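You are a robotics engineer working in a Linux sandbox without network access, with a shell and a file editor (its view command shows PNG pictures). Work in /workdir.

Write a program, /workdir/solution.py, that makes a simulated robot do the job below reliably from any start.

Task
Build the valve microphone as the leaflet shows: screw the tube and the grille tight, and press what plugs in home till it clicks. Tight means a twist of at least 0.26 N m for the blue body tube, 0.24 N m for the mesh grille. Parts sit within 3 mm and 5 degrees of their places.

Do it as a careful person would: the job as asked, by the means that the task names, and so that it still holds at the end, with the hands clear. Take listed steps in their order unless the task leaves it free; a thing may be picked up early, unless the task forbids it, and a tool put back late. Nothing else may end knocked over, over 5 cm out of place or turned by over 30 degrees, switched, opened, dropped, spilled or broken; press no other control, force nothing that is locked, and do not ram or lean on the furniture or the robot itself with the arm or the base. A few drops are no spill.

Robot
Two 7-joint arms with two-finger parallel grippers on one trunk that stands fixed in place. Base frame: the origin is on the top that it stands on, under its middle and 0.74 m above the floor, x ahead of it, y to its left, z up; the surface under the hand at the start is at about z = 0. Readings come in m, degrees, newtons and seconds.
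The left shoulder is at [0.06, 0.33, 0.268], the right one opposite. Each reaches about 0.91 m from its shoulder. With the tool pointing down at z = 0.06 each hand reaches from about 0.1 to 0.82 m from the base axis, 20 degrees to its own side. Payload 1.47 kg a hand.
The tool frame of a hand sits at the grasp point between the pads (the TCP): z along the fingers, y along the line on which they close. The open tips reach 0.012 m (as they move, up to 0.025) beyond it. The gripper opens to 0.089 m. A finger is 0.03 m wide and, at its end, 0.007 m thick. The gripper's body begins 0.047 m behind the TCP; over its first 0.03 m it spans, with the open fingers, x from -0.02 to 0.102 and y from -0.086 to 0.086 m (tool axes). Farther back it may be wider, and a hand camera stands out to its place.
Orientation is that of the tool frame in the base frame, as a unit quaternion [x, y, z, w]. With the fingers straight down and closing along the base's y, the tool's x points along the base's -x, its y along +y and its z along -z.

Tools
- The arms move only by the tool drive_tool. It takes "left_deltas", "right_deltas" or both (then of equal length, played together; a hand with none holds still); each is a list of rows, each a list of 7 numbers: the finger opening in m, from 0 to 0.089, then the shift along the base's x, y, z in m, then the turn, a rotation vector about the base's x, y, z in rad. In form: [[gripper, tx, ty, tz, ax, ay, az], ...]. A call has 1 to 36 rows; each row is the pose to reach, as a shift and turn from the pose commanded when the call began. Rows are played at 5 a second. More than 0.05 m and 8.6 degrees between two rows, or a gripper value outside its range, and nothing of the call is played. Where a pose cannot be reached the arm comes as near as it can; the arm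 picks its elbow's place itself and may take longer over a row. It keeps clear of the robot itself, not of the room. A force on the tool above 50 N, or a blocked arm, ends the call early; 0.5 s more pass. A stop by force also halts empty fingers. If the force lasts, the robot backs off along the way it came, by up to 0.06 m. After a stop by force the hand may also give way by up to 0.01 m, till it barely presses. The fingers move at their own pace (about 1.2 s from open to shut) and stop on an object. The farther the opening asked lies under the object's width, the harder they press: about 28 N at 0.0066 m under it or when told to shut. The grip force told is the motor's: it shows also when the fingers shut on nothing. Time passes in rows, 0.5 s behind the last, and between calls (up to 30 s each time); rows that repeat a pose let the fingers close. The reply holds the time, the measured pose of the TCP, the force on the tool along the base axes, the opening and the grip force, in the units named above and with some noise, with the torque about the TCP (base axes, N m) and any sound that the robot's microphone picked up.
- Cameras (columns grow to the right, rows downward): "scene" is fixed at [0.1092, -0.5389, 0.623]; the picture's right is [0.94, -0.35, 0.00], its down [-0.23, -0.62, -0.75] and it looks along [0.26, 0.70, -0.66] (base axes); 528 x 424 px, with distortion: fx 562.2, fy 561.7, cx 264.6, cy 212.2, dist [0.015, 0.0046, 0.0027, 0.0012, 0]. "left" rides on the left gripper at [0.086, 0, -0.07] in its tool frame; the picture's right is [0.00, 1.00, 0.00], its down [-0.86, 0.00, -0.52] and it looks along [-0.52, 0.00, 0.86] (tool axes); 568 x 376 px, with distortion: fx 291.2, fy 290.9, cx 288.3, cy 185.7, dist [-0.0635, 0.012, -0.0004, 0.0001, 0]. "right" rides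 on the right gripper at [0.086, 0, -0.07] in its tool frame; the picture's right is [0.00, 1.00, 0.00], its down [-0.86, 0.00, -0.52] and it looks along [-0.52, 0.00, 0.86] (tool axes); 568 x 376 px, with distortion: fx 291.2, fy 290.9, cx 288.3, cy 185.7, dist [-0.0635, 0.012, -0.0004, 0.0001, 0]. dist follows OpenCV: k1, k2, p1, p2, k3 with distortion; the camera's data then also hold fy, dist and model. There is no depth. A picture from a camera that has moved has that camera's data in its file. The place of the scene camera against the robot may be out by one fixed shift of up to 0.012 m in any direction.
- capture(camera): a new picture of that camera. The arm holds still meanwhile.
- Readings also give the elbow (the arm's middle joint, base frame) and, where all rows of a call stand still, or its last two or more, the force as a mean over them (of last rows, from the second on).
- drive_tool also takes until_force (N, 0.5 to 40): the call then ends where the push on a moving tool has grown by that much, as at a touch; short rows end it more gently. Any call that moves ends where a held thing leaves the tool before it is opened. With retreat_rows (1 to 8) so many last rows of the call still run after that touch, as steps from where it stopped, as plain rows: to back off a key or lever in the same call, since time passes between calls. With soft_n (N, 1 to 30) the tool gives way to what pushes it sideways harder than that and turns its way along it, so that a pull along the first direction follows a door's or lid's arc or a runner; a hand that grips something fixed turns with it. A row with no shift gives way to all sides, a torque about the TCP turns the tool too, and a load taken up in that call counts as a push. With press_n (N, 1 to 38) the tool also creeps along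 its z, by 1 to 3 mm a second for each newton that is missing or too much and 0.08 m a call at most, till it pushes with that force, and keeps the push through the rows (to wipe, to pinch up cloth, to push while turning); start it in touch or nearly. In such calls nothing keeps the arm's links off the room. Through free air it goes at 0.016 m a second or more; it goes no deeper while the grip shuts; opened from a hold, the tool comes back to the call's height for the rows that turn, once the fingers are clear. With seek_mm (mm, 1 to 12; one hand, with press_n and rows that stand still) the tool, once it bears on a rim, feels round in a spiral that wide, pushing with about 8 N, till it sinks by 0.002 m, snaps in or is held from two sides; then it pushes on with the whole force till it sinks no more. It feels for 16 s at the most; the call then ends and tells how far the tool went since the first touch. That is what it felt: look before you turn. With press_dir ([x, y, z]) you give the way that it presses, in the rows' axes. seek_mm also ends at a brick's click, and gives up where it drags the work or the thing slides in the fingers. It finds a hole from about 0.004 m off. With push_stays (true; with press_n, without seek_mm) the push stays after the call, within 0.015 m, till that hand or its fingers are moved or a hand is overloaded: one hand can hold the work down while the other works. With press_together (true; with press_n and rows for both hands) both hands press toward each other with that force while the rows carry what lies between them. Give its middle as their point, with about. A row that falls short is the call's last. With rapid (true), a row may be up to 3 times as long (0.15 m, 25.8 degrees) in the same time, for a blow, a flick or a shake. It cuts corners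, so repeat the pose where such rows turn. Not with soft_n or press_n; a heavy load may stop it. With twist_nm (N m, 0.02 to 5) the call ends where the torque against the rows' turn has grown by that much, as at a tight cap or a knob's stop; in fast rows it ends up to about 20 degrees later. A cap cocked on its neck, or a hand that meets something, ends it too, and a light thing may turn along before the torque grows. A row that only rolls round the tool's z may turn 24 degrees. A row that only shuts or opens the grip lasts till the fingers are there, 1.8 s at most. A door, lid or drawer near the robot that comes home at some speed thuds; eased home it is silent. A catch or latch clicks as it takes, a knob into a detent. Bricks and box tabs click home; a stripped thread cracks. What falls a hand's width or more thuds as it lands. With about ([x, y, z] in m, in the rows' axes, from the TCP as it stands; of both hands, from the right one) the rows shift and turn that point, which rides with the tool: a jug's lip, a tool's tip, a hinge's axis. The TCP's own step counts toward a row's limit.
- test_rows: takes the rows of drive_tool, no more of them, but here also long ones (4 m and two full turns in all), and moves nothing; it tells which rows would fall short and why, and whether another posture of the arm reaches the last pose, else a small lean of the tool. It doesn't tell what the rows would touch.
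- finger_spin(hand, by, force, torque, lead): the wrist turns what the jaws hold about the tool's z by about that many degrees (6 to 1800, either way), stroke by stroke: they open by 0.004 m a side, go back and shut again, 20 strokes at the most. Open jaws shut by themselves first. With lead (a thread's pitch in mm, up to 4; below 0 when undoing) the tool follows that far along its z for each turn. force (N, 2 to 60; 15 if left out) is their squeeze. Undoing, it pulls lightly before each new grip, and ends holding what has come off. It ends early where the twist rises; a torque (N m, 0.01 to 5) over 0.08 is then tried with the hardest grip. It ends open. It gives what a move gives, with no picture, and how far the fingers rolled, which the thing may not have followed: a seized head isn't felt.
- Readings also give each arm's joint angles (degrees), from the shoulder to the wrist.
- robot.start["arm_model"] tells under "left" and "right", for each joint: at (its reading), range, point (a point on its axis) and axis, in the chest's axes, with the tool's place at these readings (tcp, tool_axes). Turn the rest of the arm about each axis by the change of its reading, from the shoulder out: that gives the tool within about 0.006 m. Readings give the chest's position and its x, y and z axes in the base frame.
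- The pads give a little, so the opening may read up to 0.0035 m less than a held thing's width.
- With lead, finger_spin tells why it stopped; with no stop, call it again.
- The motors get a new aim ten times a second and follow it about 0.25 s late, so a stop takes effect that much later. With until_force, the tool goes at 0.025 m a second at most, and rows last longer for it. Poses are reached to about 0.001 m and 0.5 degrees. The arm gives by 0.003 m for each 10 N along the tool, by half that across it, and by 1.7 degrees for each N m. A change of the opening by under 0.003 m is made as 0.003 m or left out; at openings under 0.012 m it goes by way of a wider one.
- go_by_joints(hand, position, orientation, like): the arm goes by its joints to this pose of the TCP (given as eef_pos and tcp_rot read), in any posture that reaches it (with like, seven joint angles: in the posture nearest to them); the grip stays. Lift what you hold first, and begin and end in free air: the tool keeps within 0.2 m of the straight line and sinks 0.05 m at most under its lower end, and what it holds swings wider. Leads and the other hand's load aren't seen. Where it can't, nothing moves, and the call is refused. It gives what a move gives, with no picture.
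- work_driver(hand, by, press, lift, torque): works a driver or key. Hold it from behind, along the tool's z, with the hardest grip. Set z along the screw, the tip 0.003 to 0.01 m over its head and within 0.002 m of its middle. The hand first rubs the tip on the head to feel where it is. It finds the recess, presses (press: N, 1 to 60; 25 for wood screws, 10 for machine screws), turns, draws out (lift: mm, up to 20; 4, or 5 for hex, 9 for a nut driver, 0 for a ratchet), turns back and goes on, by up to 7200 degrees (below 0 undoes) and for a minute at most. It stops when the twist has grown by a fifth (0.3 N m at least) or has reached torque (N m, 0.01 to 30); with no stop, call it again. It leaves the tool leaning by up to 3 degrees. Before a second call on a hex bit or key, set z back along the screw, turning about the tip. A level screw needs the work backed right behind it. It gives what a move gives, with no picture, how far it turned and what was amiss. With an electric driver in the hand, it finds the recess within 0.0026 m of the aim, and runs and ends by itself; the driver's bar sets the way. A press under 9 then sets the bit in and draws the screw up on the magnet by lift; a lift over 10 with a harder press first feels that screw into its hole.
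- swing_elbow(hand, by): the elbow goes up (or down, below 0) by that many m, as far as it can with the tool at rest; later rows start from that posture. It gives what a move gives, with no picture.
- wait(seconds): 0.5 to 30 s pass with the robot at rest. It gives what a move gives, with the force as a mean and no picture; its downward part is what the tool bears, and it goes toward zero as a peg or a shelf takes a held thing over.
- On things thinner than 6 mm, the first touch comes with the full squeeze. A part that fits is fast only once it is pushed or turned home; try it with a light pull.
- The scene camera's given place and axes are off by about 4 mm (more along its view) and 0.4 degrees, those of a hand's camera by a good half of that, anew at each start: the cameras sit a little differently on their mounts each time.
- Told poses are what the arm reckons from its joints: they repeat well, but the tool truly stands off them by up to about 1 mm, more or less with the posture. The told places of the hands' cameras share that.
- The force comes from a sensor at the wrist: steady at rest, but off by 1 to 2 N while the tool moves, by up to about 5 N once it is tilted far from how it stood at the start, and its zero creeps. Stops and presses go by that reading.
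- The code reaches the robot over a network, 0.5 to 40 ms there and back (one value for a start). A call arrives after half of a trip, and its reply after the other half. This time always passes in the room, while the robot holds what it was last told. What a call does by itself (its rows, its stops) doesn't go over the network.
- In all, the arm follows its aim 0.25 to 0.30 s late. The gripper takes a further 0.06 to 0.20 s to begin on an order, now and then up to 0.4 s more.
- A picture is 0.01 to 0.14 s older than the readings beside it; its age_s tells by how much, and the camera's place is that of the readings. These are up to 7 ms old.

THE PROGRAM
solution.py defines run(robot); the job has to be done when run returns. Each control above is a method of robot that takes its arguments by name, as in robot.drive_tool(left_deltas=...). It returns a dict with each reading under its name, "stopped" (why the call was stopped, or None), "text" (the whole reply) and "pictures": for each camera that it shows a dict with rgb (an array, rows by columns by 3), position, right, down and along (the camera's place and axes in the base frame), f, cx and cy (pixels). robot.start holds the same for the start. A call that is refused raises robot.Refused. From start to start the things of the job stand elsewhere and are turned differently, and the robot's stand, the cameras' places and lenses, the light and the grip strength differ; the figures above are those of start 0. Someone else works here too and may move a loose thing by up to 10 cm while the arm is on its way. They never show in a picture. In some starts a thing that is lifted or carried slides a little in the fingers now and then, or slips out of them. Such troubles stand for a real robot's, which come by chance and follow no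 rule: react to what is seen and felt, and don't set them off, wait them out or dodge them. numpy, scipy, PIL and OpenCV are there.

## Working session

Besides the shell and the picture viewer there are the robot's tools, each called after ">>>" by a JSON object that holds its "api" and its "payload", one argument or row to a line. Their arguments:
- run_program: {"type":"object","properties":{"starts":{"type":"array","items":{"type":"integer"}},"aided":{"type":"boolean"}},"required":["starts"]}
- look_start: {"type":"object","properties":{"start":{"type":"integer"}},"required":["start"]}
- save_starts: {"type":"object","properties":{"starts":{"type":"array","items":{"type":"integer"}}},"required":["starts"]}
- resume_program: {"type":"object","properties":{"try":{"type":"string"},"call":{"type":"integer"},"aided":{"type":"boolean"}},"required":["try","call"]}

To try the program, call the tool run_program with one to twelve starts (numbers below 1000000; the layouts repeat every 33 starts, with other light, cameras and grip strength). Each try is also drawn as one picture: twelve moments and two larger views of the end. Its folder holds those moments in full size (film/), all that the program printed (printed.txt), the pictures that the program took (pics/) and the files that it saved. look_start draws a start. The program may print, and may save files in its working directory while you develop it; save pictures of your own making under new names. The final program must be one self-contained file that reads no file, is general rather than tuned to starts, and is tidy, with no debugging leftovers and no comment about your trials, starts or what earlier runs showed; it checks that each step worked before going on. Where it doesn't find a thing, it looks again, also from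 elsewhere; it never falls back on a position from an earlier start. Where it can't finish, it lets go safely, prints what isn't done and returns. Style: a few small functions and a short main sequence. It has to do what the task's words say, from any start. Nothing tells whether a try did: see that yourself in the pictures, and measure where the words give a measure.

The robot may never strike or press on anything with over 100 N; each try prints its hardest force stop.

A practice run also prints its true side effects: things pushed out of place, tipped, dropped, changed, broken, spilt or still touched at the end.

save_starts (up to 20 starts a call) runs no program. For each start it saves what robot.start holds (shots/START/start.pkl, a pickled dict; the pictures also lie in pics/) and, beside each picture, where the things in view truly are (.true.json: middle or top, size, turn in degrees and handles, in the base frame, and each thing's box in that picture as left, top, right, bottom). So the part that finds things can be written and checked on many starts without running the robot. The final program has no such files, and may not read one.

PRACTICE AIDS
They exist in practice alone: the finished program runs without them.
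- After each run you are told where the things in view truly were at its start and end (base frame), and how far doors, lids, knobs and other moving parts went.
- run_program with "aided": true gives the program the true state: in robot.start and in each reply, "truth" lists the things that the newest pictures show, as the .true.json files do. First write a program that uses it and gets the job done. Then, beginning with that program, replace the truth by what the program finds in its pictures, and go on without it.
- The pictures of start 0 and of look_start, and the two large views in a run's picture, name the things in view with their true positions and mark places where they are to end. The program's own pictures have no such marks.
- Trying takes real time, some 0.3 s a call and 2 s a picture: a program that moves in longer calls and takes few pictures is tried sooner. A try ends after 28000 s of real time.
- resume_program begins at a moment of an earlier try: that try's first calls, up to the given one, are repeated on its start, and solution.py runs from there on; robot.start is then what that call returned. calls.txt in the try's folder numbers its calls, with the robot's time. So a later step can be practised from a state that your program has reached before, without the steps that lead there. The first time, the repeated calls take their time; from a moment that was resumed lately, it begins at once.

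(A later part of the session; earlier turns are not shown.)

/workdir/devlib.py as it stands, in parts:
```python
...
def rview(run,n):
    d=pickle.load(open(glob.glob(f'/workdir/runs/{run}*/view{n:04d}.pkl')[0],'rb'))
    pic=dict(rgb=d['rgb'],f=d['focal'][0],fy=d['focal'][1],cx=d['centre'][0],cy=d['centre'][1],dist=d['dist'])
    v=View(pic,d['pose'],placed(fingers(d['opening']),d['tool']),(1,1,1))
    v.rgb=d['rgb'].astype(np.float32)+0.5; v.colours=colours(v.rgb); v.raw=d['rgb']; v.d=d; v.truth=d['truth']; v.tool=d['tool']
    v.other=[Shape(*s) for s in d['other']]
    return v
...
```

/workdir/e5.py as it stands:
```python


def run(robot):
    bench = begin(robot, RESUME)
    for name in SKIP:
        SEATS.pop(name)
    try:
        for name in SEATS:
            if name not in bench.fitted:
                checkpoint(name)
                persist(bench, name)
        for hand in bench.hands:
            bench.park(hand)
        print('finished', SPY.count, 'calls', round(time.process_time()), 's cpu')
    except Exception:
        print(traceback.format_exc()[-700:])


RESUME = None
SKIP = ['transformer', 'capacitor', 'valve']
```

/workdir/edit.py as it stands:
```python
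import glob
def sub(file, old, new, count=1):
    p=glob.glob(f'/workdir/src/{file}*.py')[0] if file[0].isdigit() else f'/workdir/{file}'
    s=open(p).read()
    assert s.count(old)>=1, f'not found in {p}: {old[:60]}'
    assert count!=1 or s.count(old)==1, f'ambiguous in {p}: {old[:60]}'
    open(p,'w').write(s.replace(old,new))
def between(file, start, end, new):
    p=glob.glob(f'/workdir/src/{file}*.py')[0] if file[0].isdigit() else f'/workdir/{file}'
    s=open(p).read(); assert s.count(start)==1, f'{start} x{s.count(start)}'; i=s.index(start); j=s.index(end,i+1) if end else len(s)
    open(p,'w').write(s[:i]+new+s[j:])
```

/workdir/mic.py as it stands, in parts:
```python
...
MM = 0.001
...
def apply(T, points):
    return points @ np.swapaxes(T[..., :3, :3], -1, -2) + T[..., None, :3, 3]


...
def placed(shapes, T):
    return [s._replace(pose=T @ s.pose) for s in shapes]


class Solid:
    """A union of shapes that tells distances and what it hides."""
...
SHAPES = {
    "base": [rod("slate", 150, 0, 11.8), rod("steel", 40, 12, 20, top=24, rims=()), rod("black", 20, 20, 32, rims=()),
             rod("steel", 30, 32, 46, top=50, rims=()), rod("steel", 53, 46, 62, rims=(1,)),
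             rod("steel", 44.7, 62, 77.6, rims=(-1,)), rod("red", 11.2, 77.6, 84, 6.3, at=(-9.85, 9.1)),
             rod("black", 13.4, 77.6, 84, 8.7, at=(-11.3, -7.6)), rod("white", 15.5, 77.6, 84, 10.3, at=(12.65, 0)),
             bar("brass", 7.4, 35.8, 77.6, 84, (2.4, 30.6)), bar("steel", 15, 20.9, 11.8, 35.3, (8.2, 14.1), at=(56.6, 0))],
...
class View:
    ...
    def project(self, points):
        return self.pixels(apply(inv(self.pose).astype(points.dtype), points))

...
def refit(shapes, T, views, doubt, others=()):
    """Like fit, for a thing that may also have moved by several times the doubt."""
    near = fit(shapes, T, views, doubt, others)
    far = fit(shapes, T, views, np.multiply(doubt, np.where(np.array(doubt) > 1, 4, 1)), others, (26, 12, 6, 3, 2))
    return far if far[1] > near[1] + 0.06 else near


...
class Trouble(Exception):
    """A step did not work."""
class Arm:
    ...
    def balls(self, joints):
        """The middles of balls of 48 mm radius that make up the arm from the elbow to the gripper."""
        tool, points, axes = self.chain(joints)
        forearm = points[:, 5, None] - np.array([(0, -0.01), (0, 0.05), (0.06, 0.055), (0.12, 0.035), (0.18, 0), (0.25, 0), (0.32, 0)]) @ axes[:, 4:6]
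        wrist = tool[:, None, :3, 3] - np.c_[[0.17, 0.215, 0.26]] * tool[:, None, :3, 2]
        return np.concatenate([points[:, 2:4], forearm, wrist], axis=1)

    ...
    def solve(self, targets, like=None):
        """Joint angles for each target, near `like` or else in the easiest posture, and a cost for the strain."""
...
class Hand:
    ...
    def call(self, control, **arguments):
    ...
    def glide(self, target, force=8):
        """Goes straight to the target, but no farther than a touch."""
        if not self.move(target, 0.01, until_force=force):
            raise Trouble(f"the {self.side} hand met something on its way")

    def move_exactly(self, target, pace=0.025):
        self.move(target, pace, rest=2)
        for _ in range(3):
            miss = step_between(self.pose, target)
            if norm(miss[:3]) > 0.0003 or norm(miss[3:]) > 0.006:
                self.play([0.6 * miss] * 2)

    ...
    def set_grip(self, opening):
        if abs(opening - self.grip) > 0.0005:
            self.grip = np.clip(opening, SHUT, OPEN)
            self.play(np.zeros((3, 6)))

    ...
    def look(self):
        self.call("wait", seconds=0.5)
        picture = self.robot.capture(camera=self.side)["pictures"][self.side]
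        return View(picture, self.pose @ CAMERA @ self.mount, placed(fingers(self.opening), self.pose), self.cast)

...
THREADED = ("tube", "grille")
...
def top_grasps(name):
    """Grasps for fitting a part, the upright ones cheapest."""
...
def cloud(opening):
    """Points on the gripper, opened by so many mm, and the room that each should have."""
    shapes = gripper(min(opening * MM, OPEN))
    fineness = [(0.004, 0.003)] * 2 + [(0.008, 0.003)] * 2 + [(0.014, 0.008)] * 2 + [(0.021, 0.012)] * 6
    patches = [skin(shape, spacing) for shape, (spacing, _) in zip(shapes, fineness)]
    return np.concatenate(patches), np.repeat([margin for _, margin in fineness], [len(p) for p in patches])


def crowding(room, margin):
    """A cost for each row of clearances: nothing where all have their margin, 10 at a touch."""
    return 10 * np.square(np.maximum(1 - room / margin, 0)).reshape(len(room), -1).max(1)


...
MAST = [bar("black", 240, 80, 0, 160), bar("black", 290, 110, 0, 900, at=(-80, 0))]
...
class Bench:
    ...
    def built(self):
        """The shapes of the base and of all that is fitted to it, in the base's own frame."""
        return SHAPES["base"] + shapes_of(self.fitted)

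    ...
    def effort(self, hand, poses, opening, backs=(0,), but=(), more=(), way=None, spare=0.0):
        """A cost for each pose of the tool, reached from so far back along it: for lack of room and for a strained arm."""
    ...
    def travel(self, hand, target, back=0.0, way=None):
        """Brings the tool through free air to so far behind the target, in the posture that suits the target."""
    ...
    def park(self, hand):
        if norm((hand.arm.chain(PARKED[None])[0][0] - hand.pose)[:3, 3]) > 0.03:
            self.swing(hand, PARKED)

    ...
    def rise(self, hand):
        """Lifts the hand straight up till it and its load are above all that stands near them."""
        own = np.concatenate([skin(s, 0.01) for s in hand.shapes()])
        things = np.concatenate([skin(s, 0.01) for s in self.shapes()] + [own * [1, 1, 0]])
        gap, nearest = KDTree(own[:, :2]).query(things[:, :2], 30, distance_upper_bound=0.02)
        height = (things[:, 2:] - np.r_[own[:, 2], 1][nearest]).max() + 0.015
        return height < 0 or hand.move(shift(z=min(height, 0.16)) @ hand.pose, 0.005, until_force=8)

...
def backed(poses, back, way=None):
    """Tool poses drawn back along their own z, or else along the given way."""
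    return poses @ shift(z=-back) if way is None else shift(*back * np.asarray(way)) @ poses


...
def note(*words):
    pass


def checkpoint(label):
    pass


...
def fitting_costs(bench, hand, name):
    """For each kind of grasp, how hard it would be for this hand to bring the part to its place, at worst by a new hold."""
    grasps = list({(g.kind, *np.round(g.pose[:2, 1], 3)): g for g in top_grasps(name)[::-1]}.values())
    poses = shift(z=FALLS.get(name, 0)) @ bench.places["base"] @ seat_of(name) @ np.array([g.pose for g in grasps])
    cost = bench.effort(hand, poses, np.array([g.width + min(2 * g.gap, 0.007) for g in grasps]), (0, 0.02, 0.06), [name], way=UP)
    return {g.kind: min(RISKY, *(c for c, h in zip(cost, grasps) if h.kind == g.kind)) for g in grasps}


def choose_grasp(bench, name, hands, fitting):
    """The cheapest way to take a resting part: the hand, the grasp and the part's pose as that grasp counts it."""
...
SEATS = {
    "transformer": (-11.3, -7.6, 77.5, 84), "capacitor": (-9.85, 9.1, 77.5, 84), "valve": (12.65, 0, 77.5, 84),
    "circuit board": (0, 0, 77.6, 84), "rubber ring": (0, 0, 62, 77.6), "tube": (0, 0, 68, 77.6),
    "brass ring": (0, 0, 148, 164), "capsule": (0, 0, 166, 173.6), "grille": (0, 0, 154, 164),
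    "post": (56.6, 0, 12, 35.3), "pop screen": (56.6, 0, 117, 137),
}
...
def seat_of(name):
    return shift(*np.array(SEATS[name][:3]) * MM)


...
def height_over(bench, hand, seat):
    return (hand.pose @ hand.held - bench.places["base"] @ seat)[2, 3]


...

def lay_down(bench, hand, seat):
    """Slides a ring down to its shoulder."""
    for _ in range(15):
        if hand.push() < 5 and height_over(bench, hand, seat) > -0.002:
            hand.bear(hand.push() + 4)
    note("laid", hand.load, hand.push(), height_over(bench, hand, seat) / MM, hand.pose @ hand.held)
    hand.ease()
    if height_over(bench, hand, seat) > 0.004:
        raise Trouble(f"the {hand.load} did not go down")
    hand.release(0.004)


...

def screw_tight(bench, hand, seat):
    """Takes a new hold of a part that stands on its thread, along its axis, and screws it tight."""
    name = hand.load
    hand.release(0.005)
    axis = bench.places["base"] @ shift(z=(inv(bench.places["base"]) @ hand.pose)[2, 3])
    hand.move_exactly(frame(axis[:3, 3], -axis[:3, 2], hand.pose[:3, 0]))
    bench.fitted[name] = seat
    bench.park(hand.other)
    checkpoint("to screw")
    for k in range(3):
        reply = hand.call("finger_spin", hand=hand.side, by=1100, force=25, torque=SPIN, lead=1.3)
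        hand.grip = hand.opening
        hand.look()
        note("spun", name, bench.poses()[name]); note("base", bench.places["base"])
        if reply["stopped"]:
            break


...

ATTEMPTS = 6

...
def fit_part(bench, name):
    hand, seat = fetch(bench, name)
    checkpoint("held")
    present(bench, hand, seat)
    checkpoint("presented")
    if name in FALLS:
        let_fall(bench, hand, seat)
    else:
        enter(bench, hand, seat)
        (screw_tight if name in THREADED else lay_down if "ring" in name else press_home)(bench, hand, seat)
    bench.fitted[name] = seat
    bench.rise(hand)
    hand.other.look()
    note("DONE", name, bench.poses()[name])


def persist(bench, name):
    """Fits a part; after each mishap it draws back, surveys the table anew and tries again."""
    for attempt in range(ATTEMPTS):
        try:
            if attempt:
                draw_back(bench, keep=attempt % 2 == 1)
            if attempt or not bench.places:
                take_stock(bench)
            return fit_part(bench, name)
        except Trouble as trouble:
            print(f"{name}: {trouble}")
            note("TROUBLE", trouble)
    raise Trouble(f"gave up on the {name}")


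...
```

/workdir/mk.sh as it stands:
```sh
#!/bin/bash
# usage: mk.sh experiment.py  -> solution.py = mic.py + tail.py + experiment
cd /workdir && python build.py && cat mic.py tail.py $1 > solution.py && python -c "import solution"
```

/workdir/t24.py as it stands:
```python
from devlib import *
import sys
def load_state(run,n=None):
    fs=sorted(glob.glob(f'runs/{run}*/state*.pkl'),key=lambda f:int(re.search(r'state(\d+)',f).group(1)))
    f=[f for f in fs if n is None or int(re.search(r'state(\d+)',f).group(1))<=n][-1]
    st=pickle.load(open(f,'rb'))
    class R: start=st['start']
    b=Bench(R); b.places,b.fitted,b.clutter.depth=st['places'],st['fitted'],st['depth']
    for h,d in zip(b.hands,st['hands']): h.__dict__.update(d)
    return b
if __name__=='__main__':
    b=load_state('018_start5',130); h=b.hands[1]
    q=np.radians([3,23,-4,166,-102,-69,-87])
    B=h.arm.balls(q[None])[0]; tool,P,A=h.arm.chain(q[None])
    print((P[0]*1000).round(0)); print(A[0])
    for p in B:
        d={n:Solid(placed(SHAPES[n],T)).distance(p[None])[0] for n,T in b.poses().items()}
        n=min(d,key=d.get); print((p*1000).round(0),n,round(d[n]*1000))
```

```bash
cd /workdir
cat > /tmp/ed.py <<'EOF'
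import sys; sys.path.insert(0,'/workdir')
from edit import *
between('80','''def screw_tight''',None,'''def tighten(bench, name):
    """Takes a part that stands on its thread along its axis, and screws it tight."""
    grasps = [g for g in top_grasps(name) if g.cost == 0]
    poses, opening = bench.poses()[name] @ np.array([g.pose for g in grasps]), grasps[0].width + 0.014

    def cost(hand):
        wrist = hand.arm.solve(poses)[0][:, 6] ** 2
        return bench.effort(hand, poses, opening, (0, 0.06), [name]) + 0.5 * wrist + norm((hand.pose - poses[0])[:3, 3])

    hand = min(bench.hands, key=lambda hand: cost(hand).min())
    grip = bench.fitted[name] @ grasps[cost(hand).argmin()].pose
    bench.park(hand.other)
    hand.set_grip(opening)
    bench.travel(hand, bench.places["base"] @ grip, 0.06)
    old = bench.places["base"]
    bench.places["base"], found = refit(bench.built(), bench.places["base"], [hand.look()], (1.5, 1.5, 0.3, 0, 0, 1.5))
    note("to screw", name, found, (bench.places["base"] - old)[:3, 3] / MM, bench.poses()[name])
    if found < 0.25:
        raise Trouble(f"the {name} is not where it was")
    hand.glide(bench.places["base"] @ grip)
    hand.move_exactly(bench.places["base"] @ grip)
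    for _ in range(3):
        reply = hand.call("finger_spin", hand=hand.side, by=1100, force=25, torque=0.34, lead=1.3)
        hand.grip = hand.opening
        if reply["stopped"]:
            break
    bench.rise(hand)
    hand.look()
    note("spun", name, bench.poses()[name]); note("base", bench.places["base"])
    if "rose to the torque" not in reply["text"]:
        raise Trouble(f"the {name} did not get tight")
''')
sub('80','''def lay_down(bench, hand, seat):
    """Slides a ring down to its shoulder."""''','''def lay_down(bench, hand, seat):
    """Sets a part down on its shoulder or its thread."""''')
sub('80','''    if height_over(bench, hand, seat) > 0.004:''','''    if height_over(bench, hand, seat) > 0.004 + 0.003 * (hand.load in THREADED):''')
sub('90','''        (screw_tight if name in THREADED else lay_down if "ring" in name else press_home)(bench, hand, seat)''','''        (lay_down if name in THREADED or "ring" in name else press_home)(bench, hand, seat)''')
sub('90','''def persist(bench, name):
    """Fits a part; after each mishap it draws back, surveys the table anew and tries again."""''','''def persist(bench, step, name):
    """Takes a step with a part; after each mishap it draws back, surveys the table anew and tries again."""''')
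sub('90','return fit_part(bench, name)','return step(bench, name)')
sub('90','''            persist(bench, name)
''','''            persist(bench, fit_part, name)
            if name in THREADED:
                persist(bench, tighten, name)
''')
sub('e5.py','''                persist(bench, name)
''','''                persist(bench, fit_part, name)
                if name in THREADED:
                    checkpoint('tighten')
                    persist(bench, tighten, name)
''')
sub('e5.py',"SKIP = ['transformer', 'capacitor', 'valve']","SKIP = []")
sub('90','ATTEMPTS = 6','ATTEMPTS = 3')
EOF
python /tmp/ed.py; ./mk.sh e5.py; python -c "import solution"; python - <<'EOF'
from t24 import *
b=load_state('021')
for name in SEATS:
    t=time.time()
    try:
        f={h:fitting_costs(b,h,name) for h in b.hands}
        h,g,T=choose_grasp(b,name,b.hands,f); print(name,h.side,g.kind,round(g.cost,2),round(float(f[h].get(g.kind,-1)),1),round(time.time()-t,1),'s')
    except Trouble as e: print(name,e)
    b.fitted[name]=seat_of(name); del b.places[name]
EOF
```

```text
transformer right (13.9, 90) 1.38 -1.0 3.5 s
capacitor right (10.5, 78) 2.76 -1.0 7.3 s
valve right (16, -90) 1.38 -1.0 2.3 s
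circuit board no hand reaches the circuit board
rubber ring right (22, 0) 0.0 8.1 0.2 s
tube right (51.8, 90) 0.0 -1.0 4.3 s
brass ring right (56.4, -14) 1.5 0.0 3.0 s
capsule right (32, -75) 2.83 0.0 0.5 s
grille right (54, 165) 0.6 -1.0 0.3 s
post right (13.9, 0) 0.0 4.8 0.4 s
pop screen left (7, 14) 1.5 0.0 0.3 s
```

```bash
cd /workdir; python - <<'EOF'
from edit import *
sub('70','g.width + min(2 * g.gap, 0.007)','g.width + np.clip(2 * g.gap, -0.004, 0.007)')
EOF
./mk.sh e5.py; cat > t25.py <<'EOF'
from t24 import *
import mic
def why(b,h,pose,opening,but,backs=(0,0.015,0.04,0.08),way=None):
    j,c=h.arm.solve(pose[None]); pts,m=cloud(round(opening/MM)); out=[f'strain {c[0]:.1f}']
    things={n:Solid(placed(SHAPES[n],T)).distance for n,T in b.poses().items() if n not in but}
    things.update(table=lambda p:p[...,2],clutter=b.clutter.distance,mast=Solid(MAST).distance)
    P=np.concatenate([apply(backed(pose,k,way),pts) for k in backs])+[0,0,0.0025]; M=np.tile(m,len(backs)); B=h.arm.balls(j)[0]
    for n,f in things.items():
        d=f(P); k=crowding(d[None],M)[0]; a=crowding(f(B)[None]-0.048,0.035)[0]
        if k>0.3: out.append(f'{n} {k:.1f} at {(pts[(d/M).argmin()%len(pts)]*1000).round()}')
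        if a>0.3: out.append(f'{n}/arm {a:.1f}')
    return '; '.join(out)
def best_grasps(b,name,n=6):
    mic.RISKY=1e9
    T=b.places[name]; gs=top_grasps(name); P=T@np.array([g.pose for g in gs]); O=np.array([g.width+2*g.gap for g in gs]); ok=np.flatnonzero(P[:,2,2]<-0.4)
    for h in b.hands:
        c=b.effort(h,P[ok],O[ok],(0,0.015,0.04,0.08),[name]); seen=set()
        for k in ok[np.argsort(c)]:
            if gs[k].kind not in seen and len(seen)<n: seen.add(gs[k].kind); print(h.side,gs[k].kind,round(gs[k].cost,1),why(b,h,P[k],O[k],[name]))
if __name__=='__main__':
    b=load_state('021')
    for n in ('transformer','capacitor','valve'): del b.places[n]
    print(b.places['circuit board']); best_grasps(b,'circuit board',4)
    v=rview('021',sorted(int(f[-8:-4]) for f in glob.glob('runs/021*/view*.pkl'))[4])
    im=v.raw[...,::-1].copy()
    cells=np.moveaxis(np.mgrid[:80,:180,:1],0,-1)[:,:,0]*0.01+[0,-0.9,0]
    for p in v.project(cells[b.clutter.depth>0]): cv2.circle(im,(int(p[0]),int(p[1])),1,(0,0,255),-1)
    cv2.imwrite('v/a.png',cv2.resize(im,None,fx=1.5,fy=1.5))
EOF
python t25.py
```

```text
[[-0.42 -0.9   0.11  0.42]
 [ 0.06  0.09  0.99  0.09]
 [-0.91  0.43  0.01  0.01]
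 [ 0.    0.    0.    1.  ]]
left (22, -30) 2.7 strain 0.2; table 12.3 at [-15. -23.  22.]; table/arm 236.1; clutter 50.6 at [  8. -54. -37.]; clutter/arm 216.9
left (22, 30) 2.9 strain 0.2; beige board 2.1 at [ 91. -11. -66.]; table 58.4 at [104.  11. -81.]; table/arm 236.2; clutter 50.6 at [ -8.  52. -37.]; clutter/arm 216.9
left (22, 135) 6.6 strain 0.0; table/arm 62.2; clutter 71.1 at [ 10.  65. -54.]; clutter/arm 297.5
left (22, -135) 6.0 strain 0.0; table 1.4 at [ 15. -23.  22.]; table/arm 64.2; clutter 71.1 at [-10. -65. -54.]; clutter/arm 297.5
right (22, 135) 6.3 strain 0.5; clutter 71.1 at [ 10.  62. -54.]
right (22, -135) 6.0 strain 0.5; table 1.4 at [ 15. -23.  22.]; clutter 71.1 at [-10. -65. -54.]
right (22, 120) 6.4 strain 0.2; clutter 71.9 at [  8.  52. -20.]; clutter/arm 2.1
right (22, -120) 6.4 strain 0.2; clutter 71.9 at [ -8. -52. -20.]; clutter/arm 2.1
```

View /workdir/v/a.png

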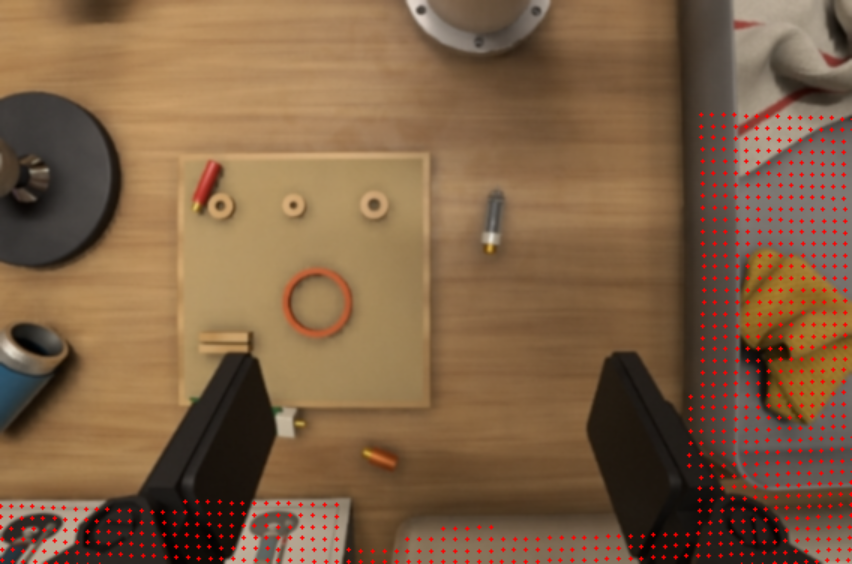

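```bash
cd /workdir; wc -l src/*.py; cat src/00_head.py src/10_geometry.py src/15_paints.py src/20_parts.py
```

```text
   12 src/00_head.py
  168 src/10_geometry.py
   29 src/15_paints.py
   59 src/20_parts.py
  224 src/30_vision.py
  168 src/40_finding.py
  228 src/50_robot.py
  116 src/55_grips.py
  181 src/60_bench.py
  240 src/70_taking.py
  172 src/80_fitting.py
   64 src/90_main.py
 1661 total
"""Builds the valve microphone of the leaflet."""
from collections import namedtuple
from copy import copy
from functools import cache
from itertools import product

import cv2
import numpy as np
from numpy.linalg import inv, norm
from scipy.spatial import KDTree
from scipy.spatial.transform import Rotation

# ---------------------------------------------------------------- geometry

MM = 0.001
EYE = np.eye(4)
UP = EYE[2, :3]


def shift(x=0.0, y=0.0, z=0.0):
    T = np.eye(4)
    T[:3, 3] = x, y, z
    return T


def turn(axis, degrees):
    T = np.eye(4)
    T[:3, :3] = cv2.Rodrigues(EYE["xyz".index(axis), :3] * np.radians(degrees))[0]
    return T


def frame(position, z, x):
    """The pose at this position whose z is given and whose x lies as near as can be to x."""
    z = unit(z)
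    x = unit(x - z * np.dot(x, z))
    T = shift(*position)
    T[:3, :3] = np.c_[x, np.cross(z, x), z]
    return T


def nudge(T, step):
    """T shifted by step[:3] and turned about its own origin by step[3:], both in the outer axes."""
    out = shift(*(T[:3, 3] + step[:3]))
    out[:3, :3] = cv2.Rodrigues(np.array(step[3:], float))[0] @ T[:3, :3]
    return out


def step_between(A, B):
    """The step with which nudge takes A to B."""
    return np.r_[B[:3, 3] - A[:3, 3], Rotation.from_matrix(B[:3, :3] @ A[:3, :3].T).as_rotvec()]


def apply(T, points):
    return points @ np.swapaxes(T[..., :3, :3], -1, -2) + T[..., None, :3, 3]


def unit(v):
    return np.asarray(v) / (norm(v, axis=-1, keepdims=True) + 1e-12)


Shape = namedtuple("Shape", "paint pose half bore round taper rims")


def rod(paint, diameter, z0, z1, bore=0, top=None, at=(0, 0), axes=EYE, rims=(-1, 1)):
    """A cylinder, tube or cone along z, in mm."""
    top = diameter if top is None else top
    r = (diameter + top) / 4
    return Shape(paint, axes @ shift(*np.r_[at, (z0 + z1) / 2] * MM), np.array([r, r, (z1 - z0) / 2]) * MM,
                 np.array([bore, bore]) * MM / 2, True, (top - diameter) / 2 / (z1 - z0), rims)


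def bar(paint, wx, wy, z0, z1, bore=(0, 0), at=(0, 0), axes=EYE, rims=(-1, 1)):
    """A box or a rectangular tube along z, in mm."""
    return Shape(paint, axes @ shift(*np.r_[at, (z0 + z1) / 2] * MM), np.array([wx, wy, z1 - z0]) * MM / 2,
                 np.array(bore) * MM / 2, False, 0.0, rims)


def placed(shapes, T):
    return [s._replace(pose=T @ s.pose) for s in shapes]


class Solid:
    """A union of shapes that tells distances and what it hides."""

    def __init__(self, shapes):
        back = np.array([inv(s.pose) for s in shapes], np.float32)
        self.axes = back[:, :3, :3].transpose(1, 0, 2).reshape(-1, 3)
        self.origin = back[:, :3, 3].T.reshape(-1, 1)
        self.half = np.array([s.half for s in shapes], np.float32).T[..., None]
        self.bore = np.array([s.bore if s.bore[0] else (-1, -1) for s in shapes], np.float32).T[..., None]
        self.round = np.array([[s.round] for s in shapes])
        self.taper = np.array([[s.taper] for s in shapes], np.float32)

    def distance(self, points):
        """Signed distance of each point (any leading shape) to the nearest shape."""
        flat = points.reshape(-1, 3).astype(np.float32)
        out = np.concatenate([self._distance(flat[i:i + 4000]) for i in range(0, max(len(flat), 1), 4000)])
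        return out.reshape(points.shape[:-1])

    def _distance(self, points):
        x, y, z = (self.axes @ points.T + self.origin).reshape(3, len(self.round), -1)
        radius = np.sqrt(x * x + y * y)
        x = np.where(self.round, radius, np.abs(x))
        y = np.where(self.round, 0, np.abs(y))
        dx, dy, dz = x - self.half[0] - self.taper * z, y - self.half[1], np.abs(z) - self.half[2]
        dx = np.maximum(dx, np.minimum(self.bore[0] - x, self.bore[1] - y))
        outside = np.sqrt(np.maximum(dx, 0) ** 2 + np.maximum(dy, 0) ** 2 + np.maximum(dz, 0) ** 2)
        return (outside + np.minimum(np.maximum(np.maximum(dx, dy), dz), 0)).min(0)

    def hides(self, points, eye):
        """Which points can't be seen from the eye."""
        ray, length = unit(eye - points), norm(eye - points, axis=1)
        travel, hidden = np.full(len(points), 0.0004), np.zeros(len(points), bool)
        live = np.arange(len(points))
        while len(live):
            d = self.distance(points[live] + ray[live] * travel[live, None])
            hidden[live] = d < -0.0001
            travel[live] += np.maximum(d, 0) + 0.0004 + 0.03 * np.minimum(travel, length - travel)[live]
            live = live[~hidden[live] & (travel[live] < length[live] - 0.015)]
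        return hidden


def loop(half, is_round, spacing):
    """Points round a circle or a rectangle in the plane z = 0, and their outward normals."""
    if is_round:
        a = np.linspace(0, 2 * np.pi, max(12, int(2 * np.pi * half[0] / spacing)), endpoint=False)
        normals = np.c_[np.cos(a), np.sin(a), 0 * a]
        return normals * half[0], normals
    points, normals = [], []
    for k, sign in product((0, 1), (-1, 1)):
        along = spread(half[1 - k], spacing)[:, None] * EYE[1 - k, :3]
        points.append(along + sign * half[k] * EYE[k, :3])
        normals.append(np.tile(sign * EYE[k, :3], (len(along), 1)))
    return np.concatenate(points), np.concatenate(normals)


def spread(half, spacing):
    n = max(1, round(2 * half / spacing))
    return (np.arange(n) + 0.5) * 2 * half / n - half


def outline(shape, eye, spacing):
    """Points on a shape's edges and silhouette, with the edge's direction and the way into the shape."""
    up, half, lines = EYE[2, :3], shape.half, []
    for end in shape.rims:
        walls = [(half[:2] + shape.taper * end * half[2], 1)] + [(shape.bore, -1)] * bool(shape.bore[0])
        for size, side in walls:
            points, normals = loop(size, shape.round, spacing)
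            lines.append((points + end * half[2] * up, np.cross(up, normals), -side * normals - end * up))
    z = spread(half[2], spacing)[:, None]
    if shape.round:
        e = apply(inv(shape.pose), eye[None])[0]
        cosine = (half[0] + shape.taper * e[2]) / (np.hypot(e[0], e[1]) + 1e-9)
        angles = np.arctan2(e[1], e[0]) + np.array([-1, 1]) * np.arccos(cosine) if abs(cosine) < 1 else []
        corners = [half[0] * np.array([np.cos(a), np.sin(a), 0]) for a in angles]
    else:
        corners = [np.array([i * half[0], j * half[1], 0]) for i, j in product((-1, 1), repeat=2)]
    for corner in corners:
        way, one = up + shape.taper * unit(corner), np.ones_like(z)
        lines.append((corner + z * way, one * way, -one * unit(corner)))
    if not lines:
        return np.zeros((3, 0, 3))
    points, way, inward = (np.concatenate(x) for x in zip(*lines))
    return np.array([apply(shape.pose, points), way @ shape.pose[:3, :3].T, inward @ shape.pose[:3, :3].T])


def skin(shape, spacing):
    """Points spread evenly over a shape's outer surface."""
    half, patches = shape.half, []
    for z in spread(half[2], spacing):
        patches.append(loop(half[:2] + shape.taper * z, shape.round, spacing)[0] + [0, 0, z])
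    for end in (-1, 1):
        size = half[:2] + shape.taper * end * half[2]
        grid = np.array(list(product(spread(size[0], spacing), spread(size[1], spacing), [end * half[2]])))
        r = norm(grid[:, :2], axis=1)
        on = (r < size[0]) & (r >= shape.bore[0]) if shape.round else (np.abs(grid[:, :2]) >= shape.bore).any(1)
        patches.append(grid[on])
    return apply(shape.pose, np.concatenate(patches))




# ---------------------------------------------------------------- colours

WOOD = [0.26, 0.39, 4.8]
# Each paint is a mixture of tones: share, mean colour and its spread, all in hundredths.
PAINTS = {
    "wood": [[53, 27, 38, 477, 2, 3, 25], [41, 23, 32, 500, 2, 3, 19], [6, 32, 45, 430, 3, 3, 32]],
    "beige": [[91, 18, 35, 502, 2, 2, 19], [9, 21, 38, 457, 2, 2, 24]],
    "purple": [[97, 19, -20, 468, 2, 2, 20], [3, 22, -17, 424, 3, 3, 33]],
    "slate": [[88, 6, 5, 428, 4, 5, 36], [12, 18, 22, 397, 6, 8, 51]],
    "steel": [[64, 13, 14, 428, 6, 8, 46], [26, 6, 9, 503, 5, 6, 38], [9, 24, 28, 399, 6, 8, 52]],
    "red": [[69, 84, 29, 415, 22, 9, 47], [31, 47, 13, 476, 22, 6, 31]],
    "black": [[56, 10, 7, 412, 5, 8, 47], [44, 19, 5, 357, 6, 18, 43]],
    "white": [[66, 6, 11, 523, 4, 6, 29], [34, 15, 25, 444, 6, 8, 34]],
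    "brass": [[49, 10, 27, 497, 5, 10, 36], [42, 23, 52, 457, 7, 18, 45], [9, 38, 72, 419, 7, 31, 31]],
    "copper": [[41, 56, 64, 449, 6, 7, 29], [40, 66, 80, 422, 5, 9, 24], [19, 41, 50, 465, 6, 7, 43]],
    "gold": [[51, 36, 87, 434, 8, 23, 36], [49, 23, 62, 490, 7, 15, 27]],
    "glass": [[63, 18, 26, 454, 4, 6, 33], [37, 10, 13, 462, 5, 6, 28]],
    "core": [[100, 11, 16, 449, 6, 9, 32]],
    "green": [[45, -86, 60, 426, 16, 6, 26], [28, -43, 43, 449, 14, 10, 29], [27, -7, 39, 487, 12, 24, 38]],
    "rubber": [[83, 58, 52, 464, 9, 8, 29], [17, 79, 82, 403, 8, 13, 38]],
    "blue": [[56, -45, -19, 441, 10, 5, 26], [31, -10, -8, 428, 11, 10, 40], [13, 13, 18, 407, 7, 10, 41]],
    "ivory": [[62, 9, 14, 511, 5, 8, 31], [38, 18, 5, 432, 5, 12, 36]],
    "foil": [[43, 28, 96, 461, 5, 13, 35], [42, 7, 55, 527, 7, 20, 19], [16, 29, 30, 422, 10, 18, 40]],
    "mesh": [[71, 13, 12, 436, 5, 7, 32], [29, 22, 29, 414, 4, 7, 33]],
}


# ---------------------------------------------------------------- the things

FACING = turn("y", 90)

SHAPES = {
    "base": [rod("slate", 150, 0, 11.8), rod("steel", 40, 12, 20, top=24, rims=()), rod("black", 20, 20, 32, rims=()),
             rod("steel", 30, 32, 46, top=50, rims=()), rod("steel", 53, 46, 62, rims=(1,)),
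             rod("steel", 44.7, 62, 77.6, rims=(-1,)), rod("red", 11.2, 77.6, 84, 6.3, at=(-9.85, 9.1)),
             rod("black", 13.4, 77.6, 84, 8.7, at=(-11.3, -7.6)), rod("white", 15.5, 77.6, 84, 10.3, at=(12.65, 0)),
             bar("brass", 7.4, 35.8, 77.6, 84, (2.4, 30.6)), bar("steel", 15, 20.9, 11.8, 35.3, (8.2, 14.1), at=(56.6, 0))],
    "beige board": [bar("beige", 210, 210, 0, 9), bar("wood", 16, 40, 9, 21, at=(50, -60))]
    + [rod("wood", bore + 11, 9, 15, bore, at=(-60, y)) for bore, y in ((10.4, 60), (6.4, -7), (8.4, -67))],
    "purple board": [bar("wood", 210, 250, 0, 8.5), bar("purple", 198, 238, 8, 9, rims=(1,)),
                     bar("wood", 14.6, 20.8, 9, 33, (8.4, 14.4), at=(60, 8)), rod("wood", 4.8, 9, 16, at=(-60, -5))],
    "tube": [rod("blue", 51.8, 0, 80, 45.4), rod("steel", 46.4, 80, 96, 38.8)],
    "pop screen": [bar("black", 14.6, 20.6, 0, 24, (8.4, 14.4)), rod("black", 81, -3.5, 3.5, axes=shift(z=0.0645) @ FACING)],
    "post": [bar("steel", 7.8, 13.9, 0, 125)],
    "grille": [rod("steel", 54.2, 0, 13.5, 46.9), rod("mesh", 53, 13.5, 46, rims=()), rod("mesh", 53, 46, 55, top=50, rims=()),
               rod("mesh", 50, 55, 62, top=38.6, rims=()), rod("mesh", 38.6, 62, 66, top=14, rims=())],
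    "circuit board": [bar("green", 1.6, 30, 0, 76), bar("white", 11.6, 22, 74.6, 88.6), rod("gold", 4.8, 88.6, 96)],
    "rubber ring": [rod("rubber", 55, 0, 6.5, 46)],
    "brass ring": [rod("brass", 56.4, 0, 6.4, 47.2)],
    "capsule": [rod("black", 11.8, 0, 10), rod("ivory", 32, -6, 6, axes=shift(z=0.025) @ FACING),
                rod("foil", 24.7, -6.1, 6.1, axes=shift(z=0.025) @ FACING)],
    "capacitor": [rod("gold", 6, 0, 6.6), rod("red", 10.5, 6.6, 42.6)],
    "transformer": [rod("gold", 8, 0, 6.5), rod("copper", 13.9, 6.5, 28.5)],
    "valve": [rod("gold", 10, 0, 6.5), rod("white", 16, 6.5, 15.5), rod("mesh", 10, 15.5, 42, rims=()),
              rod("steel", 13.4, 42, 47, rims=()), rod("steel", 13.4, 47, 52, top=6, rims=()),
              rod("glass", 16, 15.5, 47, rims=()), rod("glass", 16, 47, 54, top=7, rims=())],
}

HOLDERS = {"valve": ("beige board", -60, 60), "capacitor": ("beige board", -60, -7), "transformer": ("beige board", -60, -67),
           "circuit board": ("beige board", 50, -60), "capsule": ("purple board", -60, -5), "post": ("purple board", 60, 8),
           "pop screen": ("purple board", 60, -75)}


def finger_tip(opening):
    """How far beyond the TCP the finger tips stand; they swing on links of 55 mm."""
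    return np.sqrt(0.055 ** 2 - (opening / 2 - 0.009) ** 2) - 0.030


def fingers(opening, rounding=1.7):
    """The two finger tips, as short as their rounded corners make them look, then the thicker parts behind them."""
    w, tip = opening / 2 / MM, finger_tip(opening) / MM
    slabs = ((29.4, 0.1, 7.6, 40, rounding), (33, 3, 13, 40, 14), (34, 3, 37, 70, 36))
    return [bar("black", wide, outer - inner, tip - back, tip - front, at=(0, side * (w + (inner + outer) / 2)), rims=(1,))
            for wide, inner, outer, back, front in slabs for side in (-1, 1)]


def gripper(opening):
    w, tip = opening / 2 / MM, finger_tip(opening) / MM
    return fingers(opening, 0) + [bar("black", 40, 2 * w + 96, tip - 85, tip - 72), bar("black", 42, 104, -70, -47),
                               bar("black", 76, 104, -150, -70), bar("black", 26, 36, -120, -80, at=(-46, 0)),
                               bar("black", 26, 44, -96, -66, at=(91, 0)), bar("black", 60, 30, -128, -88, at=(62, 0))]


CAMERA = frame([0.0857, 0, -0.0711], [-0.517, 0, 0.856], [0, 1, 0])
```

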